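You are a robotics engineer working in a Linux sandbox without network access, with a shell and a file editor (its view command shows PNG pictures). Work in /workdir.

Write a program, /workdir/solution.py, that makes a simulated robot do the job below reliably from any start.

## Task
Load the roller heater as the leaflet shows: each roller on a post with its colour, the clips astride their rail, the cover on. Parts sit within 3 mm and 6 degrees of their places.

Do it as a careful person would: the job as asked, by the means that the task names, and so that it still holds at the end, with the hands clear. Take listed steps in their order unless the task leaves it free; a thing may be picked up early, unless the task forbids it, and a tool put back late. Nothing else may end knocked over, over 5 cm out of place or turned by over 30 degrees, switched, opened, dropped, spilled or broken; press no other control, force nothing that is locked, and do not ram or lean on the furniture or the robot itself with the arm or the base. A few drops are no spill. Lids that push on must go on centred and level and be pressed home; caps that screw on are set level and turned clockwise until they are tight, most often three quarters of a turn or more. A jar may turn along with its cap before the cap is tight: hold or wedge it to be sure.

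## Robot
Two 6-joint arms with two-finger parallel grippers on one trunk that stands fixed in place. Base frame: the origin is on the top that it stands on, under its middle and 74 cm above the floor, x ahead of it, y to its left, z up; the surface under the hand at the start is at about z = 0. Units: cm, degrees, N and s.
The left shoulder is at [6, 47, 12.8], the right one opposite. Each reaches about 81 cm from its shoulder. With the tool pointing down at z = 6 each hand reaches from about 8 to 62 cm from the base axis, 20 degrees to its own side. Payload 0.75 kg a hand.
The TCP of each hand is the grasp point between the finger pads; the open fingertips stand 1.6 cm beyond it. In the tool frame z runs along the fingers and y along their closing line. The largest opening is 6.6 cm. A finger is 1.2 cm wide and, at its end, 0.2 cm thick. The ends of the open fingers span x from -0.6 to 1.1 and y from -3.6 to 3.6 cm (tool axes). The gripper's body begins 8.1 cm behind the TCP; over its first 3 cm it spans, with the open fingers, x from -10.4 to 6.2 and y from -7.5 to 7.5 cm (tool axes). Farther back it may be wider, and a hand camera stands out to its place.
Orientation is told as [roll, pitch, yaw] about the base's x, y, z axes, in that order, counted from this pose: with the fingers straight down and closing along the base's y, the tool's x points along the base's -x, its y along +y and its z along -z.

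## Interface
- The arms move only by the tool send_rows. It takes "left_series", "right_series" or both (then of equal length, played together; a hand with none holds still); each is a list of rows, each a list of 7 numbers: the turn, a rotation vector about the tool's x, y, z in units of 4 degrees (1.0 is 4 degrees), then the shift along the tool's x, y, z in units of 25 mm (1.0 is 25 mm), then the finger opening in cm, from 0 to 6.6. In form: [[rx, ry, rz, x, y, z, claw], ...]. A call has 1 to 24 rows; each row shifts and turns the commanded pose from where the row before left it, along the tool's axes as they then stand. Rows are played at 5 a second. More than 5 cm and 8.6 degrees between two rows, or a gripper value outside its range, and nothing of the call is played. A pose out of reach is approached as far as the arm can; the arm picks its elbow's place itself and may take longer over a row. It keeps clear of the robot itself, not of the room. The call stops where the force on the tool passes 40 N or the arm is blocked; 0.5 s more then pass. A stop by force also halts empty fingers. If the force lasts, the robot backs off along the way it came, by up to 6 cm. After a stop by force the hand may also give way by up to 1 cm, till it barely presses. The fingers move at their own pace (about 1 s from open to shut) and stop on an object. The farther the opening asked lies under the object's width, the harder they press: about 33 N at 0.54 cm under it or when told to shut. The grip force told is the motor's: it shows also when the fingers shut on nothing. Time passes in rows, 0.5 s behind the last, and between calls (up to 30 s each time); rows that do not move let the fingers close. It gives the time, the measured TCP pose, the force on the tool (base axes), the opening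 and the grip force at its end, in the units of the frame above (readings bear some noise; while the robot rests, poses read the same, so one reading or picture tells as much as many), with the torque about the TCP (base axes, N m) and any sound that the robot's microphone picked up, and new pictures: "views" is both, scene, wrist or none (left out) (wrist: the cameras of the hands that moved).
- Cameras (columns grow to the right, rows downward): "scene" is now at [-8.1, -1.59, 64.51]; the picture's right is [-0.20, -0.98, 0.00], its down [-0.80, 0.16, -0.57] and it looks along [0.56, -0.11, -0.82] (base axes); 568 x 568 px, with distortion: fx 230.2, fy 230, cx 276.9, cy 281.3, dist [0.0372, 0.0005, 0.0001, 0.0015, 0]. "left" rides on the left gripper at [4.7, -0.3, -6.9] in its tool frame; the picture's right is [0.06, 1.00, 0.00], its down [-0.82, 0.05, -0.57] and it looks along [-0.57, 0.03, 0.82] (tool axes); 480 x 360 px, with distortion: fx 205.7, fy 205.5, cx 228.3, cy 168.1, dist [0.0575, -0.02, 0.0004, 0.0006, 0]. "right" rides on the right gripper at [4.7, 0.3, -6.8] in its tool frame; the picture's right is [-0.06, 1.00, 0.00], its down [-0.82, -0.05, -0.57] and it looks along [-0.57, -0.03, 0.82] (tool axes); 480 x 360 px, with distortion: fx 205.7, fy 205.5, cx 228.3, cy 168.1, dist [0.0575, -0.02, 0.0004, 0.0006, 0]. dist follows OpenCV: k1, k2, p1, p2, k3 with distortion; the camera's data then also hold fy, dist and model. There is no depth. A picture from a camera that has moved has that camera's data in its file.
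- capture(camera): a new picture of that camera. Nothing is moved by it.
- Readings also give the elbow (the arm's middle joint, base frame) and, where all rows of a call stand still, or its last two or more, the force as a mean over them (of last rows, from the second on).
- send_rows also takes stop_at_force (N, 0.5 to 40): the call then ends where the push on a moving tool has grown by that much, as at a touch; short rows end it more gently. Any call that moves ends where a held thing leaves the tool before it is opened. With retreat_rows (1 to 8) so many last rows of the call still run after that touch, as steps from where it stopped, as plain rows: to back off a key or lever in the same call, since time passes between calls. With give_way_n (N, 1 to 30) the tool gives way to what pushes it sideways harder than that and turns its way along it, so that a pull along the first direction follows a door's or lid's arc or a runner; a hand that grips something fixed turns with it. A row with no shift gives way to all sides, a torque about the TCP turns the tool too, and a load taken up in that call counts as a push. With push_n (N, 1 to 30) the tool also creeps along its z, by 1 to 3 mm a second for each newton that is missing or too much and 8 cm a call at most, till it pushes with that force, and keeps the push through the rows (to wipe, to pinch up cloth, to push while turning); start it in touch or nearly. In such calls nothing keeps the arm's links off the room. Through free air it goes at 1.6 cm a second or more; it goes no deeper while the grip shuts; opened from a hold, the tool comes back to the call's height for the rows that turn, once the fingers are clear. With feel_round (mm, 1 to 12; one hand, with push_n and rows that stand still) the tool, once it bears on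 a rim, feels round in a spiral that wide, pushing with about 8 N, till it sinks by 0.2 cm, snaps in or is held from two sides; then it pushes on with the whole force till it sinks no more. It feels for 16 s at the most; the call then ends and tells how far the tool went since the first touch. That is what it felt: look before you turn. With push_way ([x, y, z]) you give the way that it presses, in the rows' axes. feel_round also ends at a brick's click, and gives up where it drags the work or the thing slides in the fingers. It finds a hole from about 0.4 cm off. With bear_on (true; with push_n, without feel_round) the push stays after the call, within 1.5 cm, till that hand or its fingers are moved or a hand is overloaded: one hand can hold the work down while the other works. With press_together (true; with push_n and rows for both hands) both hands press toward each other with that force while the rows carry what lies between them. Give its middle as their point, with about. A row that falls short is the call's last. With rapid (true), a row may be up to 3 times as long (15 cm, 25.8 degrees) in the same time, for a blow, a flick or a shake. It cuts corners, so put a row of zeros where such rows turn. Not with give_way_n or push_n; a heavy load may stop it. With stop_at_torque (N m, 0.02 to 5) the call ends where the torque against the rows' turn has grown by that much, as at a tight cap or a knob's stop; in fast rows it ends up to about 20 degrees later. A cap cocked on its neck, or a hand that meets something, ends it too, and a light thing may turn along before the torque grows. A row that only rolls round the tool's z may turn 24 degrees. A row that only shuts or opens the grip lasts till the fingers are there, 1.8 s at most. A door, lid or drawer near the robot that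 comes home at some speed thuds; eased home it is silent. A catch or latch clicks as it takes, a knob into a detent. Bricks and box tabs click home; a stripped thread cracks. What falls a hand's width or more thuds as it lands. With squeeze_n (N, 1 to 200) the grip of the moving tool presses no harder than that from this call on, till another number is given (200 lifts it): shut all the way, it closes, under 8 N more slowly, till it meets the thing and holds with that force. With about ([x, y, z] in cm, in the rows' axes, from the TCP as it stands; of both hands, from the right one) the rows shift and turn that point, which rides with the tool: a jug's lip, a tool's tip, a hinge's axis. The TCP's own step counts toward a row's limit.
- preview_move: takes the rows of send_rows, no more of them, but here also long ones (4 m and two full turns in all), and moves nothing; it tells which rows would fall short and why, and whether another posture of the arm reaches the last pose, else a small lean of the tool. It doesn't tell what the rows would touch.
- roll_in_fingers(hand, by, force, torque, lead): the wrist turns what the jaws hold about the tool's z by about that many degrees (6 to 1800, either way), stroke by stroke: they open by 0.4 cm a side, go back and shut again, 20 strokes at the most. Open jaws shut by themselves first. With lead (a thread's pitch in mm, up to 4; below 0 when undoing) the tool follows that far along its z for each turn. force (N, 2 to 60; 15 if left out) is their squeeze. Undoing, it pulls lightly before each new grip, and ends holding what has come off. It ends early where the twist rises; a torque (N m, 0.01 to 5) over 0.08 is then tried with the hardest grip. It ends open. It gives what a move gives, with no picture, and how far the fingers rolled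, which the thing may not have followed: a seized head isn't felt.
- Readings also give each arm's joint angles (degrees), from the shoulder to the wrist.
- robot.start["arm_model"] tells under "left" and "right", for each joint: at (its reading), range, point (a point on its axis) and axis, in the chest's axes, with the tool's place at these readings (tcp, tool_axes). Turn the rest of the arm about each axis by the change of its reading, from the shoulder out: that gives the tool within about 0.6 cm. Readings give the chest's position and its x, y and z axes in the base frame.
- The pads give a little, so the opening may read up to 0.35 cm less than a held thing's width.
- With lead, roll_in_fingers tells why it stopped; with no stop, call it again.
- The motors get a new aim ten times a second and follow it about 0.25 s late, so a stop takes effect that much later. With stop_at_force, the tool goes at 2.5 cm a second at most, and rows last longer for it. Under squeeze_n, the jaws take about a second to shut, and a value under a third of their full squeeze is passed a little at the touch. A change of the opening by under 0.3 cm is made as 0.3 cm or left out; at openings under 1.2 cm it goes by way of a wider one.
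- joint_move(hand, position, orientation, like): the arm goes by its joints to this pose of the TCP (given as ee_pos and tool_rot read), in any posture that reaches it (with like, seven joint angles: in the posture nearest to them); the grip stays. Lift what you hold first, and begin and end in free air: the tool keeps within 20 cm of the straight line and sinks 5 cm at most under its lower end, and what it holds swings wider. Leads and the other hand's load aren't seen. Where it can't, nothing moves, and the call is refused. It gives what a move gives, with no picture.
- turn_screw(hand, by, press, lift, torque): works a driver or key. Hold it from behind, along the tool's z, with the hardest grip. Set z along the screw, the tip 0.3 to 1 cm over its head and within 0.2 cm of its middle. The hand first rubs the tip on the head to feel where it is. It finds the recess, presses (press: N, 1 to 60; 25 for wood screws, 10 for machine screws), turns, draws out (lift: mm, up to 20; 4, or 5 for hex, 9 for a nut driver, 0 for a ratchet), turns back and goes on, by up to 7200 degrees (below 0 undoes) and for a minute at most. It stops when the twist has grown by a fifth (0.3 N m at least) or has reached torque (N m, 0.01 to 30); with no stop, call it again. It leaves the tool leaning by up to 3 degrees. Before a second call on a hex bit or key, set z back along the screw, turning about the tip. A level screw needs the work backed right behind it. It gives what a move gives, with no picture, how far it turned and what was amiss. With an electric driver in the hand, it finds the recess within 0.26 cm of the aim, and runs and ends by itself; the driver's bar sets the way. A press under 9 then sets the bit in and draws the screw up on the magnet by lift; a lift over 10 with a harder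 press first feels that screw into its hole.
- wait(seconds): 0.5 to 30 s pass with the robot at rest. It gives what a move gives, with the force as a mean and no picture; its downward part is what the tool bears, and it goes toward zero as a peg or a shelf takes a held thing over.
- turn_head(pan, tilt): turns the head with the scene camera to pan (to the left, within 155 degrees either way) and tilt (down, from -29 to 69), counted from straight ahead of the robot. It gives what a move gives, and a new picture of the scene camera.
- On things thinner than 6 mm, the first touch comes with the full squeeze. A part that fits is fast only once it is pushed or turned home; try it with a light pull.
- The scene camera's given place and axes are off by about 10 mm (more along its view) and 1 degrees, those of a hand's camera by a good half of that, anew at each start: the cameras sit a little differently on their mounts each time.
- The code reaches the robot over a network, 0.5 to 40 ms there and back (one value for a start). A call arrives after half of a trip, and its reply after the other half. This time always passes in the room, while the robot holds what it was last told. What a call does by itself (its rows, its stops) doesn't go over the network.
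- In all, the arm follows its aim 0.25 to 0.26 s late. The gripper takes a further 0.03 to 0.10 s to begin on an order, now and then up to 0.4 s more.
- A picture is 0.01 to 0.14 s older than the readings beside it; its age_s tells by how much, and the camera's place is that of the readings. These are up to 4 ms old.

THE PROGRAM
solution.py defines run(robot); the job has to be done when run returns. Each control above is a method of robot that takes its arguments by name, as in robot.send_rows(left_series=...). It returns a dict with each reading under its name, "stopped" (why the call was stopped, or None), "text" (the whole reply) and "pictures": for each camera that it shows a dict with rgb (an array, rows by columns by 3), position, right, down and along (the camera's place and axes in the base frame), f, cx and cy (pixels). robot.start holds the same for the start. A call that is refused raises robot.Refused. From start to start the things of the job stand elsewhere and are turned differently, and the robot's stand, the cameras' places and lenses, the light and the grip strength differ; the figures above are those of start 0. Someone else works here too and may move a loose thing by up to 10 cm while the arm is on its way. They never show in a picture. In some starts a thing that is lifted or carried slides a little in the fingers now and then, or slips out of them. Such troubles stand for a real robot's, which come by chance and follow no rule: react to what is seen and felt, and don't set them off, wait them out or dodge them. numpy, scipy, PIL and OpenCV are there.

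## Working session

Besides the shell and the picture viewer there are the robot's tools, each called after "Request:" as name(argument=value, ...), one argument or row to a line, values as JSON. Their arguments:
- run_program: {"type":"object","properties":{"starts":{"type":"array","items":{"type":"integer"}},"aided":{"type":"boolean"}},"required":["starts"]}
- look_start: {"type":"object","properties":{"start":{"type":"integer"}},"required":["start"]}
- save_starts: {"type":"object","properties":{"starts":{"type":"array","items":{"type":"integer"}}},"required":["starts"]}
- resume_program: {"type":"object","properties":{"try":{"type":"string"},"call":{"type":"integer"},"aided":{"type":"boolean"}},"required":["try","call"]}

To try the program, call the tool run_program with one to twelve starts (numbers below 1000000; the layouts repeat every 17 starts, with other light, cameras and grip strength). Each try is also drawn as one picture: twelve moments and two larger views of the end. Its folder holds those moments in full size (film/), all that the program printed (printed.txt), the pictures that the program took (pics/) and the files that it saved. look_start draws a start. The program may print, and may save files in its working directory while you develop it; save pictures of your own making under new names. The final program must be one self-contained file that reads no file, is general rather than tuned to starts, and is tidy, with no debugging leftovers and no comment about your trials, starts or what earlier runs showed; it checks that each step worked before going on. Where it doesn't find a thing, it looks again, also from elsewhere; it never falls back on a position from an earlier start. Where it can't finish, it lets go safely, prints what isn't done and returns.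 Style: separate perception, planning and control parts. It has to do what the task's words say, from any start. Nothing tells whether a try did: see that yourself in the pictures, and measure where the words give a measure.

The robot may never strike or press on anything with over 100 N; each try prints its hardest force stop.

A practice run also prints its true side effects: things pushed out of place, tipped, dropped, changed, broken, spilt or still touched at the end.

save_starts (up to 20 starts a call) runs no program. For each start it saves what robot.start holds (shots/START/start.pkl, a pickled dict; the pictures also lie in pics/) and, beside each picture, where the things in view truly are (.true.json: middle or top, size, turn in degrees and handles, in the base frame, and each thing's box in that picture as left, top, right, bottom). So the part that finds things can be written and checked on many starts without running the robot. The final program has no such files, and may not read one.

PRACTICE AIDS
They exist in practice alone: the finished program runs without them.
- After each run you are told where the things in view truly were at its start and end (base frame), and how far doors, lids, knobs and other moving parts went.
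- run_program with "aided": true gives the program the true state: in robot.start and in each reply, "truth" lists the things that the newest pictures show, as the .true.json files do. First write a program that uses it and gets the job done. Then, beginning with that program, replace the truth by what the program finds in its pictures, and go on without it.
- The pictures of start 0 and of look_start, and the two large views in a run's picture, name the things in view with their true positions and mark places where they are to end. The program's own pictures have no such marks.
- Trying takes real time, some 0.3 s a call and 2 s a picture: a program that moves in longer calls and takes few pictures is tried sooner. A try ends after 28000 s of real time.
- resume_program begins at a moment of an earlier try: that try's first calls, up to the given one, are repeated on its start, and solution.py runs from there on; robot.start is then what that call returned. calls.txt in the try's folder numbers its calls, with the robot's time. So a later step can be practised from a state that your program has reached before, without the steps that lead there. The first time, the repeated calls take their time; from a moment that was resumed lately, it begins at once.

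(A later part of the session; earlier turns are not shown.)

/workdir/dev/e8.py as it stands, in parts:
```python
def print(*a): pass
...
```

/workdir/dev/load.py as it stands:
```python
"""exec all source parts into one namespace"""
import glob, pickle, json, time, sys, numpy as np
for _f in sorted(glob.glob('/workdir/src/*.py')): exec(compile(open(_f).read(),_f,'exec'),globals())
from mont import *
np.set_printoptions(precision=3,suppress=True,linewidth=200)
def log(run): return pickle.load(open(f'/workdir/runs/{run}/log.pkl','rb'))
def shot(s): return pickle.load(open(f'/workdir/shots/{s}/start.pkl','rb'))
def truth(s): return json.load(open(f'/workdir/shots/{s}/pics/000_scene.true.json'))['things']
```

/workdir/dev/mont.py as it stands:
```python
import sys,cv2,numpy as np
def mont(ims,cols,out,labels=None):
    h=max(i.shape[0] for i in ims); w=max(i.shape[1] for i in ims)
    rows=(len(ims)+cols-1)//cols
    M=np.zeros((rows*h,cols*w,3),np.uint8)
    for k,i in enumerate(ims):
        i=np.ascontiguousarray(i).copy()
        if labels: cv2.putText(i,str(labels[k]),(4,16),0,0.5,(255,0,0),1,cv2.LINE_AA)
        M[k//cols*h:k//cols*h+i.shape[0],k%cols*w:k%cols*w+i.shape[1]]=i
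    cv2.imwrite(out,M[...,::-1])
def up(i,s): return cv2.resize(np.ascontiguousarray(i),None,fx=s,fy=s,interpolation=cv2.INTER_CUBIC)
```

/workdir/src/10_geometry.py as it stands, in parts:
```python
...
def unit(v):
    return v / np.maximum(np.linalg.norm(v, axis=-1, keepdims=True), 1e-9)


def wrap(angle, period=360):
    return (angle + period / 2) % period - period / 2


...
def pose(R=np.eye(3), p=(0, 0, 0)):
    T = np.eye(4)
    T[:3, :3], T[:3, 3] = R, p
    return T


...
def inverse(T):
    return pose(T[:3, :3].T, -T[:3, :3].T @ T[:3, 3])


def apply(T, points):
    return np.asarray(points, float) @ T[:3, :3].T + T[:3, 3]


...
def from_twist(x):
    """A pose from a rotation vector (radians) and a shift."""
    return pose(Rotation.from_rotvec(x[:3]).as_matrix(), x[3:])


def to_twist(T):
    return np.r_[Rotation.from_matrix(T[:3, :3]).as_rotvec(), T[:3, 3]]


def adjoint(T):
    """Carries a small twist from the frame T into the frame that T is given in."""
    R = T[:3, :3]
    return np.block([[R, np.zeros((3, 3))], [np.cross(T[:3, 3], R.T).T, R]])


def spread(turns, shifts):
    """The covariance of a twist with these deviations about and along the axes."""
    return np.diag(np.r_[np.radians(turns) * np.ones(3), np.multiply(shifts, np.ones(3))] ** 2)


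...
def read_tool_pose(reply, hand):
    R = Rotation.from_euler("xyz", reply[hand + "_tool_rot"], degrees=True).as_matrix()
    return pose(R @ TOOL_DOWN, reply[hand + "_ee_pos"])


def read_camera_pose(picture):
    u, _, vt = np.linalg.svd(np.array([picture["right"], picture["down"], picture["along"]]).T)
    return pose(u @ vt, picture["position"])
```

View /workdir/tmp/a.png

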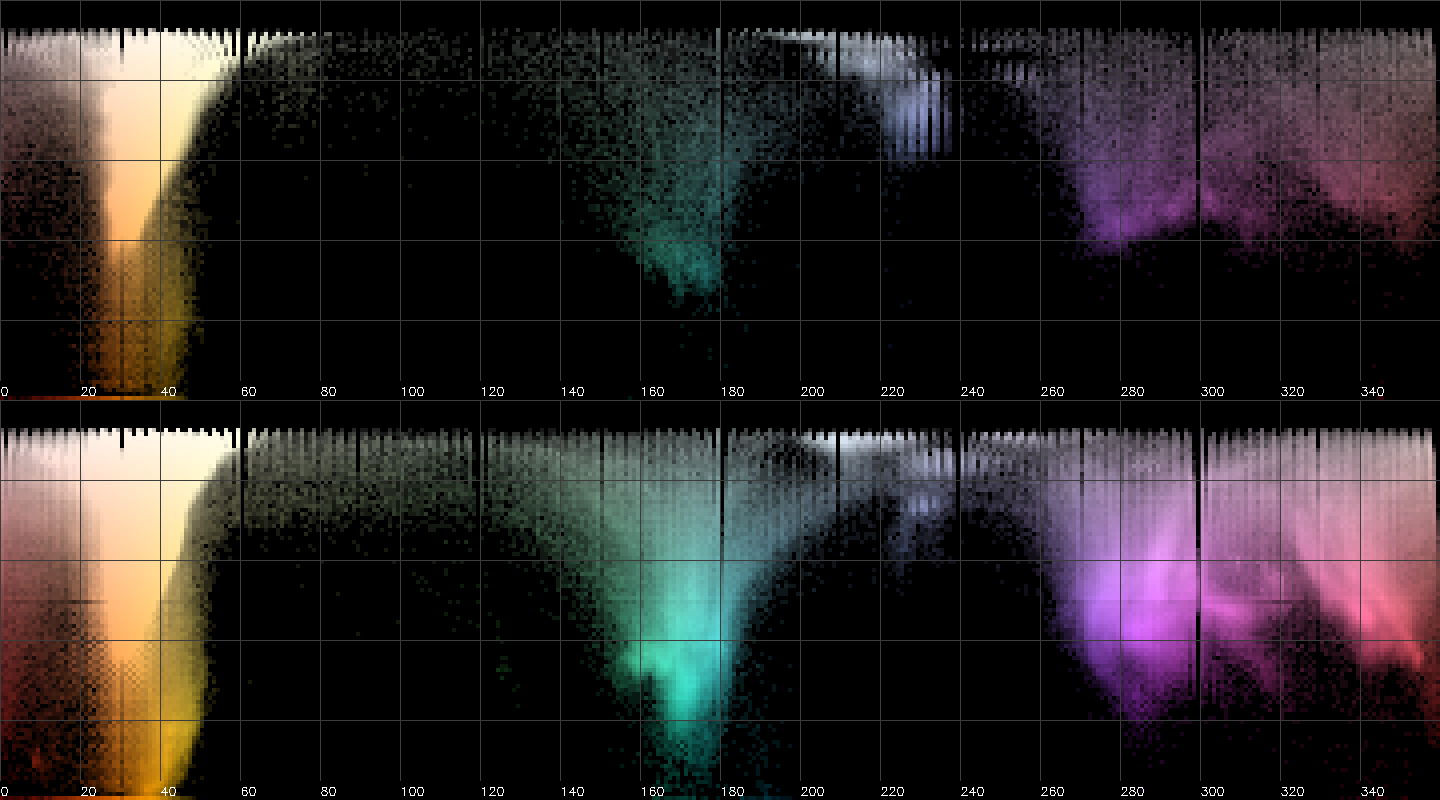

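View /workdir/tmp/b.png

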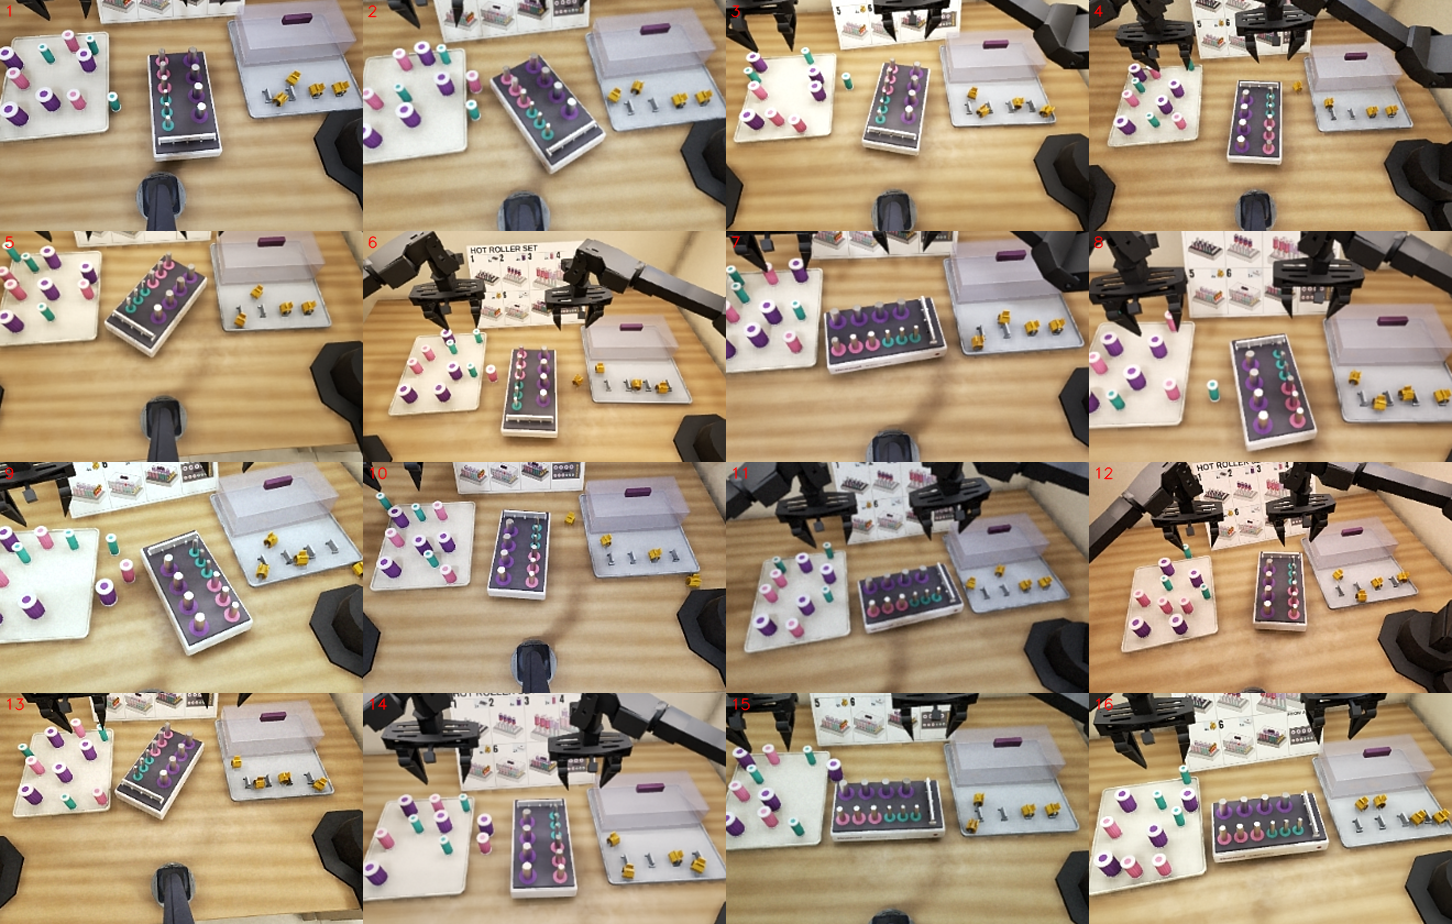

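```bash
cd /workdir && cat > src/20_shape.py <<'E'
# ---- Shapes -----------------------------------------------------------------

STUFFS = ("nothing", "purple", "pink", "green", "yellow", "maroon", "dark", "white", "metal", "clear")
NOTHING, PURPLE, PINK, GREEN, YELLOW, MAROON, DARK, WHITE, METAL, CLEAR = range(len(STUFFS))
ANYTHING = tuple(range(len(STUFFS)))


class Shape:
    """Solids, which may hide each other, and points on their edges, to be matched to a picture.

    An edge point shows on the outline if the outline's normal lies between its two face
    normals. Rounding is the radius that the edge is rounded with.
    """

    def __init__(self):
        self.boxes, self.cylinders, self.edges = [], [], []

    def edge(self, points, along, face_a, face_b, stuff, rounding=0.0, beyond=ANYTHING, side=0):
        n = len(points)
        vectors = [np.broadcast_to(np.asarray(v, float), (n, 3)) for v in (points, along, face_a, face_b)]
        allowed = np.isin(ANYTHING, beyond) & (np.array(ANYTHING) != stuff)
        self.edges.append((*vectors, np.full(n, stuff), np.full(n, rounding), np.tile(allowed, (n, 1)),
                           np.full(n, side)))

    def line(self, a, b, count, *faces_and_stuff, **more):
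        a, b = np.array(a, float), np.array(b, float)
        self.edge(a + (np.arange(count)[:, None] + 0.5) / count * (b - a), unit(b - a), *faces_and_stuff, **more)

    def circle(self, centre, radius, count, face, stuff, **more):
        angle = np.arange(count) * 2 * np.pi / count
        out = np.stack([np.cos(angle), np.sin(angle), 0 * angle], 1)
        self.edge(centre + out * radius, np.cross(Z, out), out, face, stuff, **more)

    def flanks(self, x, y, z0, z1, radius, count, stuff, **more):
        for side in (-1, 1):
            self.line((x, y, z0), (x, y, z1), count, 0 * Z, 0 * Z, stuff, rounding=radius, side=side, **more)

    def cylinder(self, x, y, z0, z1, radius, stuff):
        self.cylinders.append((x, y, z0, z1, radius, stuff))

    def box(self, centre, half, stuff, spacing=None, rounding=0.0, R=np.eye(3), beyond=ANYTHING, foot=True):
        centre, half = np.array(centre, float), np.array(half, float)
        self.boxes.append((centre, half, R, stuff))
        for i, sign_a, sign_b in itertools.product(range(3), (-1, 1), (-1, 1)) if spacing else ():
            j, k = (i + 1) % 3, (i + 2) % 3
            a, b = sign_a * R[:, j], sign_b * R[:, k]
            below = min(a[2], b[2]) < -0.99
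            if foot or not below:
                round_by = 0.0 if below else rounding
                middle = centre + a * (half[j] - round_by) + b * (half[k] - round_by)
                reach = R[:, i] * (half[i] - rounding)
                self.line(middle - reach, middle + reach, int(np.ceil(2 * half[i] / spacing)), a, b, stuff,
                          rounding=round_by, beyond=beyond)

    def finish(self):
        (self.points, self.along, self.face_a, self.face_b, self.stuff, self.rounding, self.allowed,
         self.side) = (np.concatenate(column) for column in zip(*self.edges))
        self.boxes = [np.array(column) for column in zip(*self.boxes)]
        self.cylinders = np.array(self.cylinders).reshape(-1, 6).T
        return self

    def outline(self, eye):
        """The edge points as seen from eye, their outward normals, and which may be on the outline."""
        normal = unit(np.cross(self.along, self.points - eye))
        outward = np.sign((normal * (self.face_a + self.face_b)).sum(1))
        normal *= np.where(self.side, self.side, outward)[:, None]
        shows = ((normal * self.face_a).sum(1) > -0.02) & ((normal * self.face_b).sum(1) > -0.02)
        return self.points + normal * self.rounding[:, None], normal, shows

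    def cast(self, eye, through):
        """How far each ray from eye through a point goes, and the stuff that it meets."""
        rays = unit(through - eye)
        enter, leave = [np.full((len(rays), 1), 1e6)], [np.full((len(rays), 1), 2e6)]
        stuffs = [[NOTHING]]
        with np.errstate(all="ignore"):
            if self.boxes:
                centre, half, R, stuff = self.boxes
                origin = np.einsum("bi,bij->bj", eye - centre, R)
                slope = 1 / (rays @ R.transpose(1, 0, 2).reshape(3, -1)).reshape(len(rays), -1, 3)
                middle, span = -origin * slope, half * np.abs(slope)
                enter.append((middle - span).max(2))
                leave.append((middle + span).min(2))
                stuffs.append(stuff)
            x, y, z0, z1, radius, stuff = self.cylinders
            origin = np.stack([eye[0] - x, eye[1] - y])
            a, b = (rays[:, :2] ** 2).sum(1, keepdims=True), rays[:, :2] @ origin
            root = np.sqrt(b * b - a * ((origin ** 2).sum(0) - radius ** 2))
            low, high = (z0 - eye[2]) / rays[:, 2:], (z1 - eye[2]) / rays[:, 2:]
            enter.append(np.maximum((-b - root) / a, np.minimum(low, high)))
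            leave.append(np.minimum((-b + root) / a, np.maximum(low, high)))
            stuffs.append(stuff.astype(int))
            enter, leave = np.hstack(enter), np.hstack(leave)
            enter = np.where((enter < leave) & (enter > 0), enter, np.inf)
        return enter.min(1), np.concatenate(stuffs)[enter.argmin(1)]


E
cat > src/40_view.py <<'E'
# =============================================================================
# Perception
# =============================================================================

# Hue range and the saturation over which a colour fades in.
HUES = {PURPLE: (258, 314, 0.15, 0.4), PINK: (318, 368, 0.1, 0.3), GREEN: (135, 205, 0.15, 0.4),
        YELLOW: (31, 62, 0.5, 0.75), MAROON: (292, 340, 0.25, 0.45)}


def ramp(value, low, high):
    return np.clip((value - low) / (high - low), 0, 1)


def likeness(rgb, stuff):
    """How much each pixel of a two-dimensional array looks like that stuff."""
    if stuff not in HUES:
        lightness = np.log(rgb.mean(-1) + 10) * 2
        return -lightness if stuff in (DARK, CLEAR) else lightness
    hue, saturation, value = np.moveaxis(cv2.cvtColor(rgb, cv2.COLOR_RGB2HSV), -1, 0)
    first, last, pale, full = HUES[stuff]
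    inside = (last - first) / 2 - np.abs(wrap(hue - (first + last) / 2))
    return ramp(inside, -3, 5) * ramp(saturation, pale, full) * ramp(saturation * value, 6, 16)


class View:
    """An undistorted picture, the camera's pose, and how far that pose may be off."""

    def __init__(self, picture, camera, doubt):
        height, width = picture["rgb"].shape[:2]
        self.focal = np.array([picture["f"], picture.get("fy", picture["f"])], float)
        self.centre = np.array([picture["cx"], picture["cy"]], float)
        K = np.array([[self.focal[0], 0, self.centre[0]], [0, self.focal[1], self.centre[1]], [0, 0, 1]])
        u, v = cv2.initUndistortRectifyMap(K, np.array(picture.get("dist", [0.0] * 5), float), None, K,
                                           (width, height), cv2.CV_32FC1)
        self.rgb = cv2.remap(picture["rgb"].astype(np.float32), u, v, cv2.INTER_CUBIC,
                             borderMode=cv2.BORDER_REPLICATE).clip(0, 255)
        self.blind = ((u < 1) | (v < 1) | (u > width - 2) | (v > height - 2)).astype(np.float32)
        self.camera, self.doubt, self.maps = camera, doubt, {}

    @property
    def eye(self):
        return self.camera[:3, 3]

    def project(self, points):
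        seen = apply(inverse(self.camera), points)
        return seen[..., :2] / np.maximum(seen[..., 2:], 0.05) * self.focal + self.centre

    def unproject(self, pixels, height):
        """Where the rays through these pixels meet a level plane."""
        flat = (np.asarray(pixels, float) - self.centre) / self.focal
        rays = np.concatenate([flat, np.ones_like(flat[..., :1])], -1) @ self.camera[:3, :3].T
        return self.eye + rays * (height - self.eye[2]) / np.minimum(rays[..., 2:], -1e-3)

    def sample(self, image, pixels, outside=0.0):
        pixels = np.clip(pixels, -1e4, 1e4).astype(np.float32)
        return cv2.remap(image, pixels[..., 0], pixels[..., 1], cv2.INTER_LINEAR,
                         borderMode=cv2.BORDER_CONSTANT, borderValue=outside)

    def hidden(self, pixels):
        return self.sample(self.blind, pixels, outside=1.0) > 0.01

    def map_of(self, stuff):
        if stuff not in self.maps:
            self.maps[stuff] = likeness(cv2.GaussianBlur(self.rgb, (0, 0), 0.7), stuff)
        return self.maps[stuff]

    def mask(self, outline, margin=3):
        """Leave out what lies within this outline of points."""
        pixels = np.clip(self.project(outline), -3000, 3000).round().astype(np.int32)
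        cv2.fillPoly(self.blind, [pixels], 1.0)
        cv2.polylines(self.blind, [pixels], True, 1.0, 2 * margin)


class Fit:
    """A shape matched to the edges in a view, from a guessed pose and that guess's covariance."""

    PIXEL_NOISE = 0.8

    def __init__(self, view, shape, guess, doubt, reaches=(10, 6, 4, 2.5), others=()):
        self.view, self.shape, self.pose, self.others = view, shape, guess, others
        carry = adjoint(inverse(guess) @ view.camera)
        prior = np.linalg.inv(doubt + carry @ view.doubt @ carry.T)
        for reach in reaches:
            self.find_edges(reach)
            for _ in range(4):
                miss, slope = self.misses()
                weight = 1 / (1 + (4 * miss / reach) ** 2) / self.PIXEL_NOISE ** 2
                self.information = slope.T @ (slope * weight[:, None])
                pull = slope.T @ (weight * miss) + prior @ to_twist(inverse(guess) @ self.pose)
                self.pose = self.pose @ from_twist(-np.linalg.solve(self.information + prior, pull))
        self.covariance = np.linalg.inv(self.information + prior)
        self.support = int((np.abs(self.misses()[0]) < 1.0).sum())
        self.share = self.support / max(self.expected, 1)

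    def good(self, support, share):
        return self.support >= support and self.share >= share

    def visible_edges(self):
        """The edge points that should show, with their pixels and their outward directions there."""
        view, shape = self.view, self.shape
        eye = apply(inverse(self.pose), view.eye)
        points, normals, shows = shape.outline(eye)
        pixels = view.project(apply(self.pose, points))
        index = np.flatnonzero(shows & ~view.hidden(pixels[None])[0])
        points, normals, pixels = points[index], normals[index], pixels[index]
        distance = np.linalg.norm(points - eye, axis=1)
        step = normals * (2.0 * distance / view.focal[0])[:, None]
        inner, outer = shape.cast(eye, points - step)[1], shape.cast(eye, points + step)[1]
        keep = (inner == shape.stuff[index]) & shape.allowed[index, outer]
        for other, place in self.others:
            into = inverse(place) @ self.pose
            for probe in (points - step, points + step):
                depth, stuff = other.cast(apply(into, eye), apply(into, probe))
                keep &= (depth > distance) & (stuff != shape.stuff[index])
        along = unit(view.project(apply(self.pose, points + 0.01 * shape.along[index])) - pixels)
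        out = along[:, ::-1] * [1, -1]
        out *= np.sign(((view.project(apply(self.pose, points + 0.01 * normals)) - pixels) * out).sum(1))[:, None]
        return index[keep], pixels[keep], out[keep]

    def find_edges(self, reach):
        """Search across each visible edge for the step where its stuff ends."""
        index, pixels, out = self.visible_edges()
        self.expected, self.index, self.found, self.out = len(index), index, pixels, out
        if not len(index):
            return
        steps = np.arange(-reach - 2.5, reach + 2.51, 0.5)
        lines = pixels[:, None] + steps[:, None] * out[:, None]
        along = (out[:, ::-1] * [1, -1])[:, None]
        profile = sum(self.view.sample(self.view.rgb, lines + k * along) for k in (-1, 0, 1)) / 3
        profile = cv2.GaussianBlur(profile, (9, 1), 1.4)
        cue = np.zeros(profile.shape[:2], np.float32)
        stuffs = self.shape.stuff[index]
        for stuff in np.unique(stuffs):
            cue[stuffs == stuff] = likeness(profile[stuffs == stuff], stuff)
        jump = np.linalg.norm(profile[:, 2:-4] - profile[:, 4:-2], axis=2)
        drop = ramp(cue[:, :-6] - cue[:, 6:], 0.03, 0.4)
        hidden = self.view.hidden(lines)
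        drop[hidden[:, :-6] | hidden[:, 6:]] = 0
        before, here, after = jump[:, :-2], jump[:, 1:-1], jump[:, 2:]
        steps = steps[4:-4]
        strength = np.where((here >= before) & (here >= after), here * drop[:, 1:-1], 0)
        best = np.arange(len(index)), (np.sqrt(strength) * np.exp(-0.5 * (steps / reach) ** 2)).argmax(1)
        offset = steps[best[1]] + 0.25 * (before - after)[best] / np.minimum((before - 2 * here + after)[best], -1e-6)
        keep = strength[best] > 2.5
        self.index, self.found, self.out = index[keep], (pixels + offset[:, None] * out)[keep], out[keep]

    def misses(self):
        """By how many pixels each edge is missed, and how that changes with a twist of the shape."""
        T = inverse(self.view.camera) @ self.pose
        points = self.shape.outline(inverse(T)[:3, 3])[0][self.index]
        seen = apply(T, points)
        flat, scaled = seen[:, :2] / seen[:, 2:], self.out * self.view.focal
        miss = ((flat * self.view.focal + self.view.centre - self.found) * self.out).sum(1)
        pull = np.c_[scaled, -(scaled * flat).sum(1)] / seen[:, 2:] @ T[:3, :3]
        return miss, np.c_[np.cross(points, pull), pull]


E
cat >> dev/load.py <<'E'
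def drawfit(fits,s=2,flip=True,gamma=.75,blind=True):
    fits=fits if isinstance(fits,(list,tuple)) else [fits]
    v=fits[0].view if isinstance(fits[0],Fit) else fits[0]; im=255*(v.rgb/255)**gamma
    if blind: im=im*(1-.3*v.blind[...,None])+.3*v.blind[...,None]*np.array([0,0,255])
    im=cv2.resize(im.astype(np.uint8),None,fx=s,fy=s,interpolation=cv2.INTER_CUBIC)
    for f in fits:
        if not isinstance(f,Fit): continue
        i,px,o=f.visible_edges(); m=dict(zip(f.index,f.misses()[0]))
        for k,p in zip(i,px):
            c=(255,255,0) if k not in m else (0,255,0) if abs(m[k])<1 else (255,0,0)
            cv2.circle(im,tuple((((p+.5)*s-.5)*16).astype(int)),18,c,-1,cv2.LINE_AA,4)
    return np.ascontiguousarray(im[::-1,::-1]) if flip else im
def crop(im,c,r):
    c=np.array(c).astype(int); return cv2.copyMakeBorder(im,r,r,r,r,0)[max(c[1],0):max(c[1],0)+2*r,max(c[0],0):max(c[0],0)+2*r]
E
cat > tmp/fing.py <<'E'
import sys; sys.path.insert(0,'dev')
from load import *
from scipy.optimize import least_squares
def lines(v):
    """three edge point sets per finger from the dark mask"""
    g=cv2.GaussianBlur(v.rgb.max(2),(0,0),.8); m=(g<62).astype(np.uint8); m=cv2.morphologyEx(m,cv2.MORPH_OPEN,np.ones((5,5)))
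    return m
G0=dict(ax=.6,ay=.1,az=1.6,bx=-.6,by=0,bz=1.6,cx=-.6,cy=0,dx=2.,dy=2.)
def finger(g,w):
    s=Shape()
    for k in(-1,1):
        A=np.array([g['ax'],k*(w/2+g['ay']),g['az']]);B=np.array([g['bx'],k*(w/2+g['by']),g['bz']])
        C=np.array([g['cx'],k*(w/2+g['cy']),-2.]);D=np.array([g['dx'],k*(w/2+g['dy']),-1.2])
        s.line(A+(D-A)*.05,D,20,X+Z,X+Z,DARK); s.line(A+(B-A)*.1,B+(A-B)*.1,8,-k*Y,-k*Y,DARK); s.line(B+(C-B)*.03,C,24,-k*Y-X,-k*Y-X,DARK)
    s.finish(); s.cast=lambda e,t:(None,None)
    return s
class FF(Fit):
    def visible_edges(s):
        view,shape=s.view,s.shape; eye=apply(inverse(s.pose),view.eye); P,n,ok=shape.outline(eye); px=view.project(apply(s.pose,P))
        al=unit(view.project(apply(s.pose,P+.01*shape.along))-px); out=al[:,::-1]*[1,-1]
        out*=np.sign(((view.project(apply(s.pose,P+.01*n))-px)*out).sum(1))[:,None]
        i=np.flatnonzero(~view.hidden(px[None])[0]); return i,px[i],out[i]
MOUNT={h:from_twist(np.mean([to_twist(inverse(read_tool_pose(shot(s),h))@read_camera_pose(shot(s)['pictures'][h])) for s in range(17)],0)) for h in HANDS}
if __name__=='__main__':
    ims=[]
    for s,h in((3,'right'),(5,'left')):
        F=[r for t,c,r in log(f'007_start{s}') if t=='F' and h in r['pictures']]
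        for r in(F[0],F[3]):
            v=View(r['pictures'][h],MOUNT[h],np.zeros((6,6))); f=FF(v,finger(G0,r[h+'_gripper_width']),np.eye(4),spread(.001,.0001)); ims.append(drawfit(f,1.5))
    mont(ims,2,'tmp/a.png')
E
python tmp/fing.py
```

```text
(no output)
```

View /workdir/tmp/a.png

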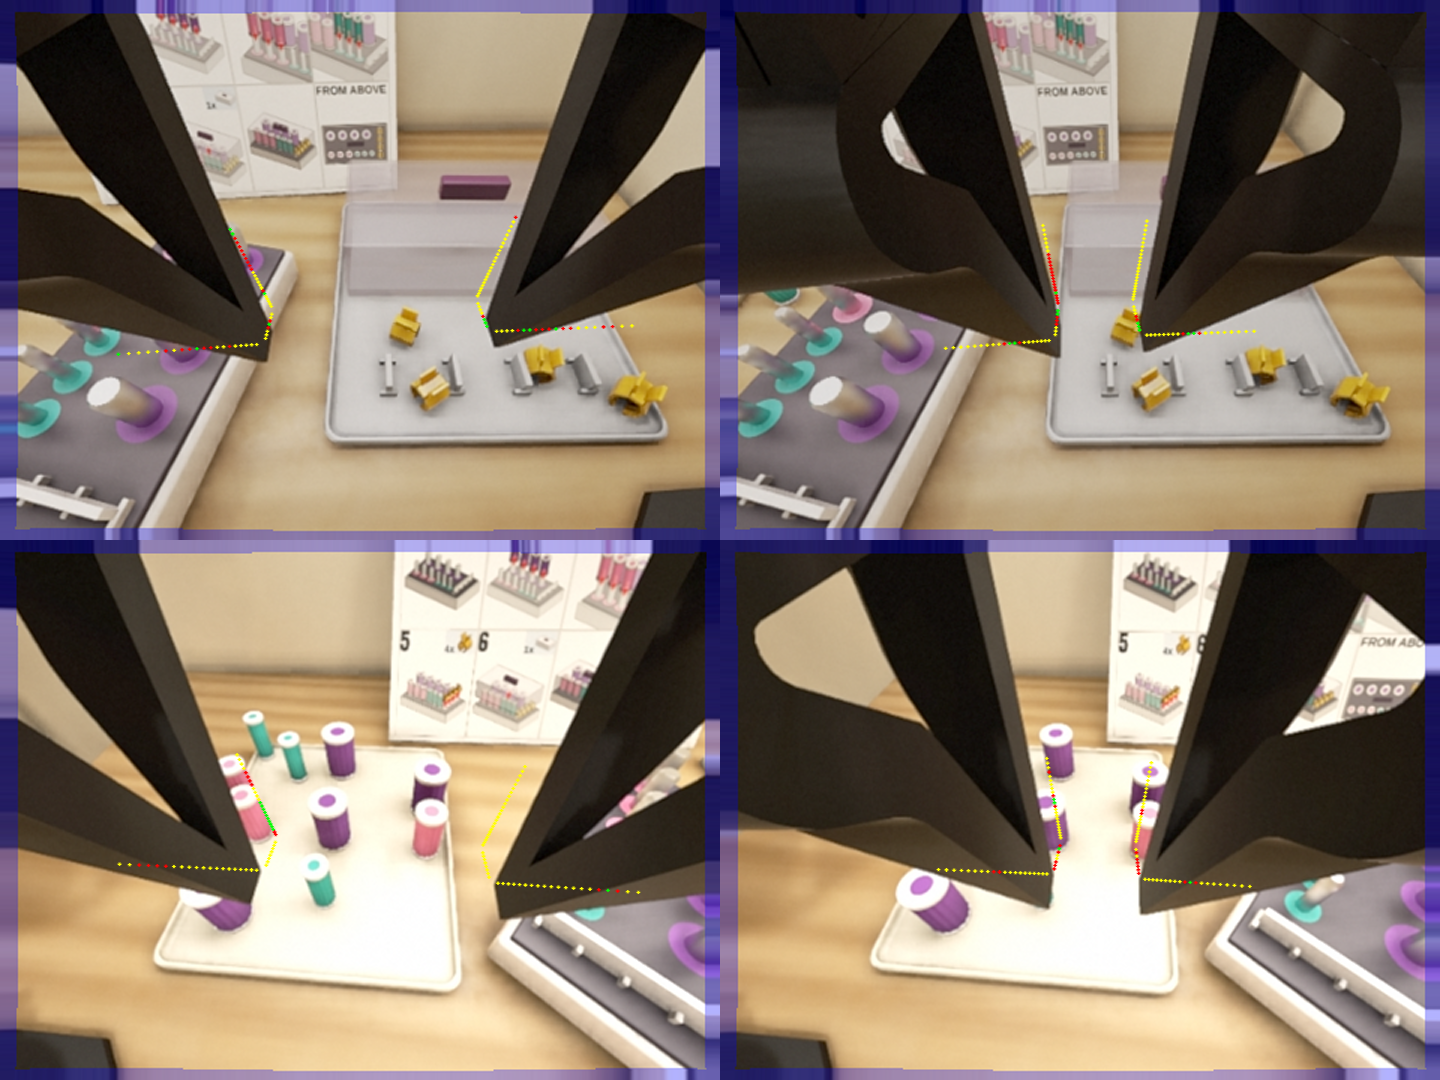

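```bash
cd /workdir && cat > tmp/fing2.py <<'E'
import sys; sys.path.insert(0,'dev'); sys.path.insert(0,'tmp')
from fing import *
G=dict(ax=.75,ay=.1,az=1.7,bx=-.4,by=0,bz=1.7,cx=-.9,cy=0,dx=.9,dy=2.)
def coarse(v,s,T0):
    f=FF.__new__(FF); f.view=v; f.shape=s; f.pose=T0
    P,n,ok=s.outline(v.eye); g=np.arange(-1.3,1.31,.13); O=np.stack(np.meshgrid(g,g,g),-1).reshape(-1,3)
    m=cv2.GaussianBlur(ramp(v.rgb.max(2),90,50).astype(np.float32),(0,0),1.5)
    sc=(v.sample(m,v.project(O[:,None]+P-n*.1))-v.sample(m,v.project(O[:,None]+P+n*.1))).mean(1)-.01*(O**2).sum(1)
    return pose(p=O[sc.argmax()])
sets=[]
for s in(3,5,6):
    for h in HANDS:
        F=[r for t,c,r in log(f'007_start{s}') if t=='F' and h in r['pictures']]
        sets.append((s,h,[(View(r['pictures'][h],MOUNT[h],np.zeros((6,6))),r[h+'_gripper_width']) for r in F]))
for s in range(17):
    if s not in(3,5,6):
        for h in HANDS: r=shot(s); sets.append((s,h,[(View(r['pictures'][h],MOUNT[h],np.zeros((6,6))),r[h+'_gripper_width'])]))
names=list(G); Ts=[None]*len(sets)
def prior(h): A=adjoint(MOUNT[h]); return np.linalg.inv(A@spread(.5,[.4,.4,.6])@A.T)
for it,R in enumerate((14,10,8,6,5,4,3,3,3)):
    A=np.eye(len(names))*1.;b=np.zeros(len(names)); keep=[];rs=[]
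    for j,(s,h,vs) in enumerate(sets):
        if it in(0,3): Ts[j]=coarse(vs[0][0],finger(G,vs[0][1]),np.eye(4))
        T=Ts[j]; Hs=prior(h); gp=Hs@to_twist(T); Xm=0; rr=[]
        for v,w in vs:
            f=FF.__new__(FF); f.view=v; f.shape=finger(G,w); f.pose=T; f.find_edges(R); r,J=f.misses(); Jg=[]
            for k in names: f.shape=finger({**G,k:G[k]+1e-4},w); Jg.append((f.misses()[0]-r)/1e-4)
            Jg=np.array(Jg).T; W=1/(1+(r/(R/4))**2)/.5**2
            Hs=Hs+J.T@(J*W[:,None]); gp=gp+J.T@(W*r); Xm=Xm+J.T@(Jg*W[:,None]); A+=Jg.T@(Jg*W[:,None]); b+=Jg.T@(W*r); rr+=list(r)
        Hi=np.linalg.inv(Hs); A-=Xm.T@Hi@Xm; b-=Xm.T@Hi@gp; keep.append((Hi,Xm,gp)); rs.append(np.median(np.abs(rr)))
    d=-np.linalg.solve(A,b)
    for k,e in zip(names,d): G[k]+=e
    Ts=[T@from_twist(-Hi@(gp+Xm@d)) for (Hi,Xm,gp),T in zip(keep,Ts)]
    print(np.median(rs),np.max(rs),{k:round(float(x),2) for k,x in G.items()})
print('sd',np.sqrt(np.diag(np.linalg.inv(A))))
E_=np.array([to_twist(inverse(MOUNT[h])@inverse(T)@MOUNT[h]) for (s,h,v),T in zip(sets,Ts)]); E_[:,:3]*=57.3
print(E_[:6]); print(E_.mean(0),E_.std(0),np.abs(E_).max(0))
pickle.dump((G,Ts),open('tmp/fing.pkl','wb'))
ims=[]
for j,k in((1,0),(1,3),(2,0),(2,4)):
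    v,w=sets[j][2][k]; ims.append(drawfit(FF(v,finger(G,w),Ts[j],spread(.001,.0001),(3,)),1.5,blind=False))
mont(ims,2,'tmp/a.png')
E
python tmp/fing2.py
```

```text
1.1388884391635614 2.04438490420583 {'ax': 0.82, 'ay': 0.03, 'az': 1.79, 'bx': -0.19, 'by': 0.0, 'bz': 1.7, 'cx': -1.29, 'cy': 0.26, 'dx': 1.46, 'dy': 1.34}
0.2851945161819608 0.6480183526873449 {'ax': 0.82, 'ay': 0.03, 'az': 1.78, 'bx': -0.18, 'by': -0.0, 'bz': 1.69, 'cx': -1.51, 'cy': 0.37, 'dx': 1.39, 'dy': 1.45}
0.0872629601508258 0.3297313898801978 {'ax': 0.81, 'ay': 0.03, 'az': 1.78, 'bx': -0.18, 'by': -0.0, 'bz': 1.69, 'cx': -1.54, 'cy': 0.38, 'dx': 1.38, 'dy': 1.46}
0.8158088736236143 1.48169529950246 {'ax': 0.81, 'ay': 0.03, 'az': 1.78, 'bx': -0.18, 'by': -0.0, 'bz': 1.69, 'cx': -1.54, 'cy': 0.38, 'dx': 1.37, 'dy': 1.46}
0.07761304825544102 0.13556315749886022 {'ax': 0.81, 'ay': 0.03, 'az': 1.78, 'bx': -0.18, 'by': -0.0, 'bz': 1.69, 'cx': -1.54, 'cy': 0.38, 'dx': 1.37, 'dy': 1.47}
0.0762583296746126 0.12699548900127627 {'ax': 0.81, 'ay': 0.03, 'az': 1.78, 'bx': -0.18, 'by': -0.0, 'bz': 1.69, 'cx': -1.54, 'cy': 0.38, 'dx': 1.37, 'dy': 1.47}
0.07563555240631828 0.1259746253490372 {'ax': 0.81, 'ay': 0.03, 'az': 1.78, 'bx': -0.18, 'by': -0.0, 'bz': 1.69, 'cx': -1.54, 'cy': 0.38, 'dx': 1.37, 'dy': 1.47}
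0.07443434000014164 0.12478831410407688 {'ax': 0.81, 'ay': 0.03, 'az': 1.78, 'bx': -0.18, 'by': -0.0, 'bz': 1.69, 'cx': -1.54, 'cy': 0.38, 'dx': 1.37, 'dy': 1.47}
0.07364806905387279 0.12493632733821505 {'ax': 0.81, 'ay': 0.03, 'az': 1.78, 'bx': -0.18, 'by': -0.0, 'bz': 1.69, 'cx': -1.54, 'cy': 0.38, 'dx': 1.37, 'dy': 1.47}
sd [0.081 0.004 0.093 0.081 0.002 0.092 0.098 0.01  0.077 0.047]
[[-0.33   0.269 -0.474  0.053  0.083  0.218]
 [-0.586 -0.218  0.324  0.144  0.132  0.269]
 [ 0.123 -0.097 -0.21  -0.017  0.556  1.042]
 [-1.038 -0.199  0.301  0.396 -0.176 -0.551]
 [ 0.189  0.653  0.36   0.059  0.185  0.214]
 [-0.516 -0.408  0.664  0.587 -0.242  0.339]]
[-0.011  0.077  0.057  0.017 -0.004 -0.007] [0.379 0.387 0.283 0.305 0.34  0.576] [1.038 0.891 0.664 0.712 0.917 1.312]
```

View /workdir/tmp/a.png

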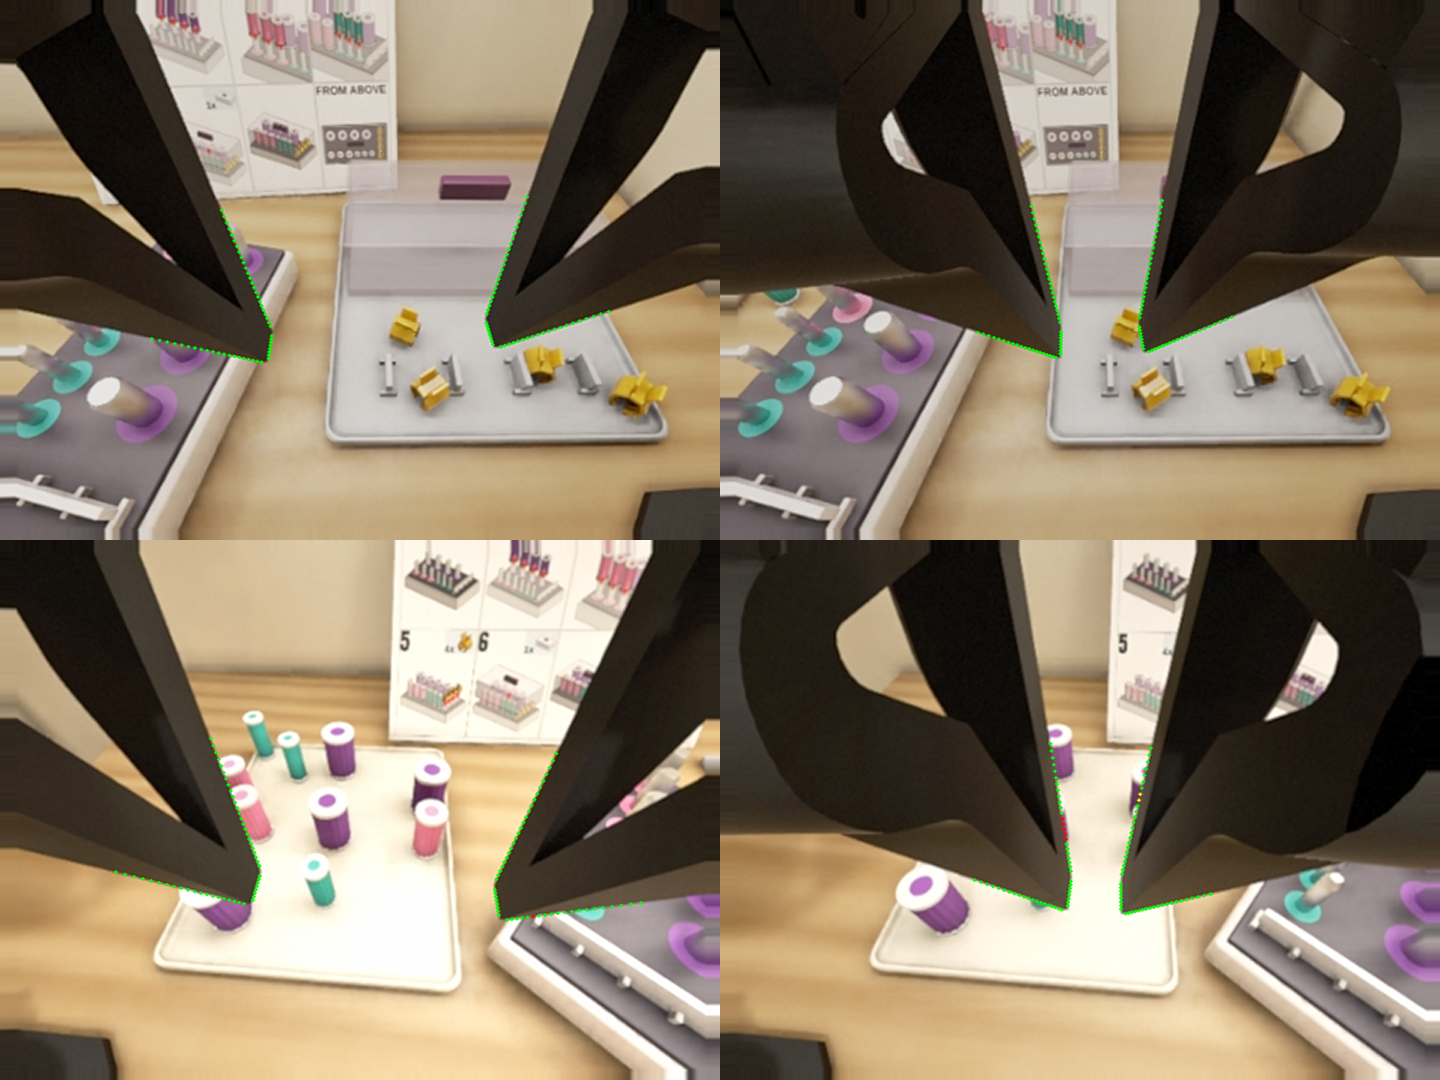

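```bash
cd /workdir && cat > tmp/v3.py <<'E'
import sys; sys.path.insert(0,'dev')
from load import *
L=log('005_start1'); ims=[];lab=[]
def g(im): return (255*(im/255)**.7).astype(np.uint8)[::-1,::-1]
for i,c,r in((85,(250,245),60),(87,(262,215),60),(82,(200,240),110),(90,None,0),(92,None,0),(94,None,0),(96,None,0)):
    im=g(list(L[i][2]['pictures'].values())[-1]['rgb'])
    if c is None:
        m=likeness(im.astype(np.float32),YELLOW)>.5; n,l,st,ce=cv2.connectedComponentsWithStats(m.astype(np.uint8)); k=1+st[1:,4].argmax(); c=ce[k]; r=int(max(st[k,2:4])*.75)
    ims.append(cv2.resize(crop(im,c,r),(360,360),interpolation=cv2.INTER_CUBIC)); lab.append(i)
L=log('004_start15')
for i in(21,22):
    im=g(L[i][2]['pictures']['right']['rgb']); m=likeness(im.astype(np.float32),YELLOW)>.5; n,l,st,ce=cv2.connectedComponentsWithStats(m.astype(np.uint8))
    for k in (1+np.argsort(-st[1:,4]))[:3 if i==22 else 2]:
        ims.append(cv2.resize(crop(im,ce[k],int(max(st[k,2:4])*.75)),(360,360),interpolation=cv2.INTER_CUBIC)); lab.append(i)
mont(ims,4,'tmp/a.png',lab)
E
python tmp/v3.py
```

```text
(no output)
```

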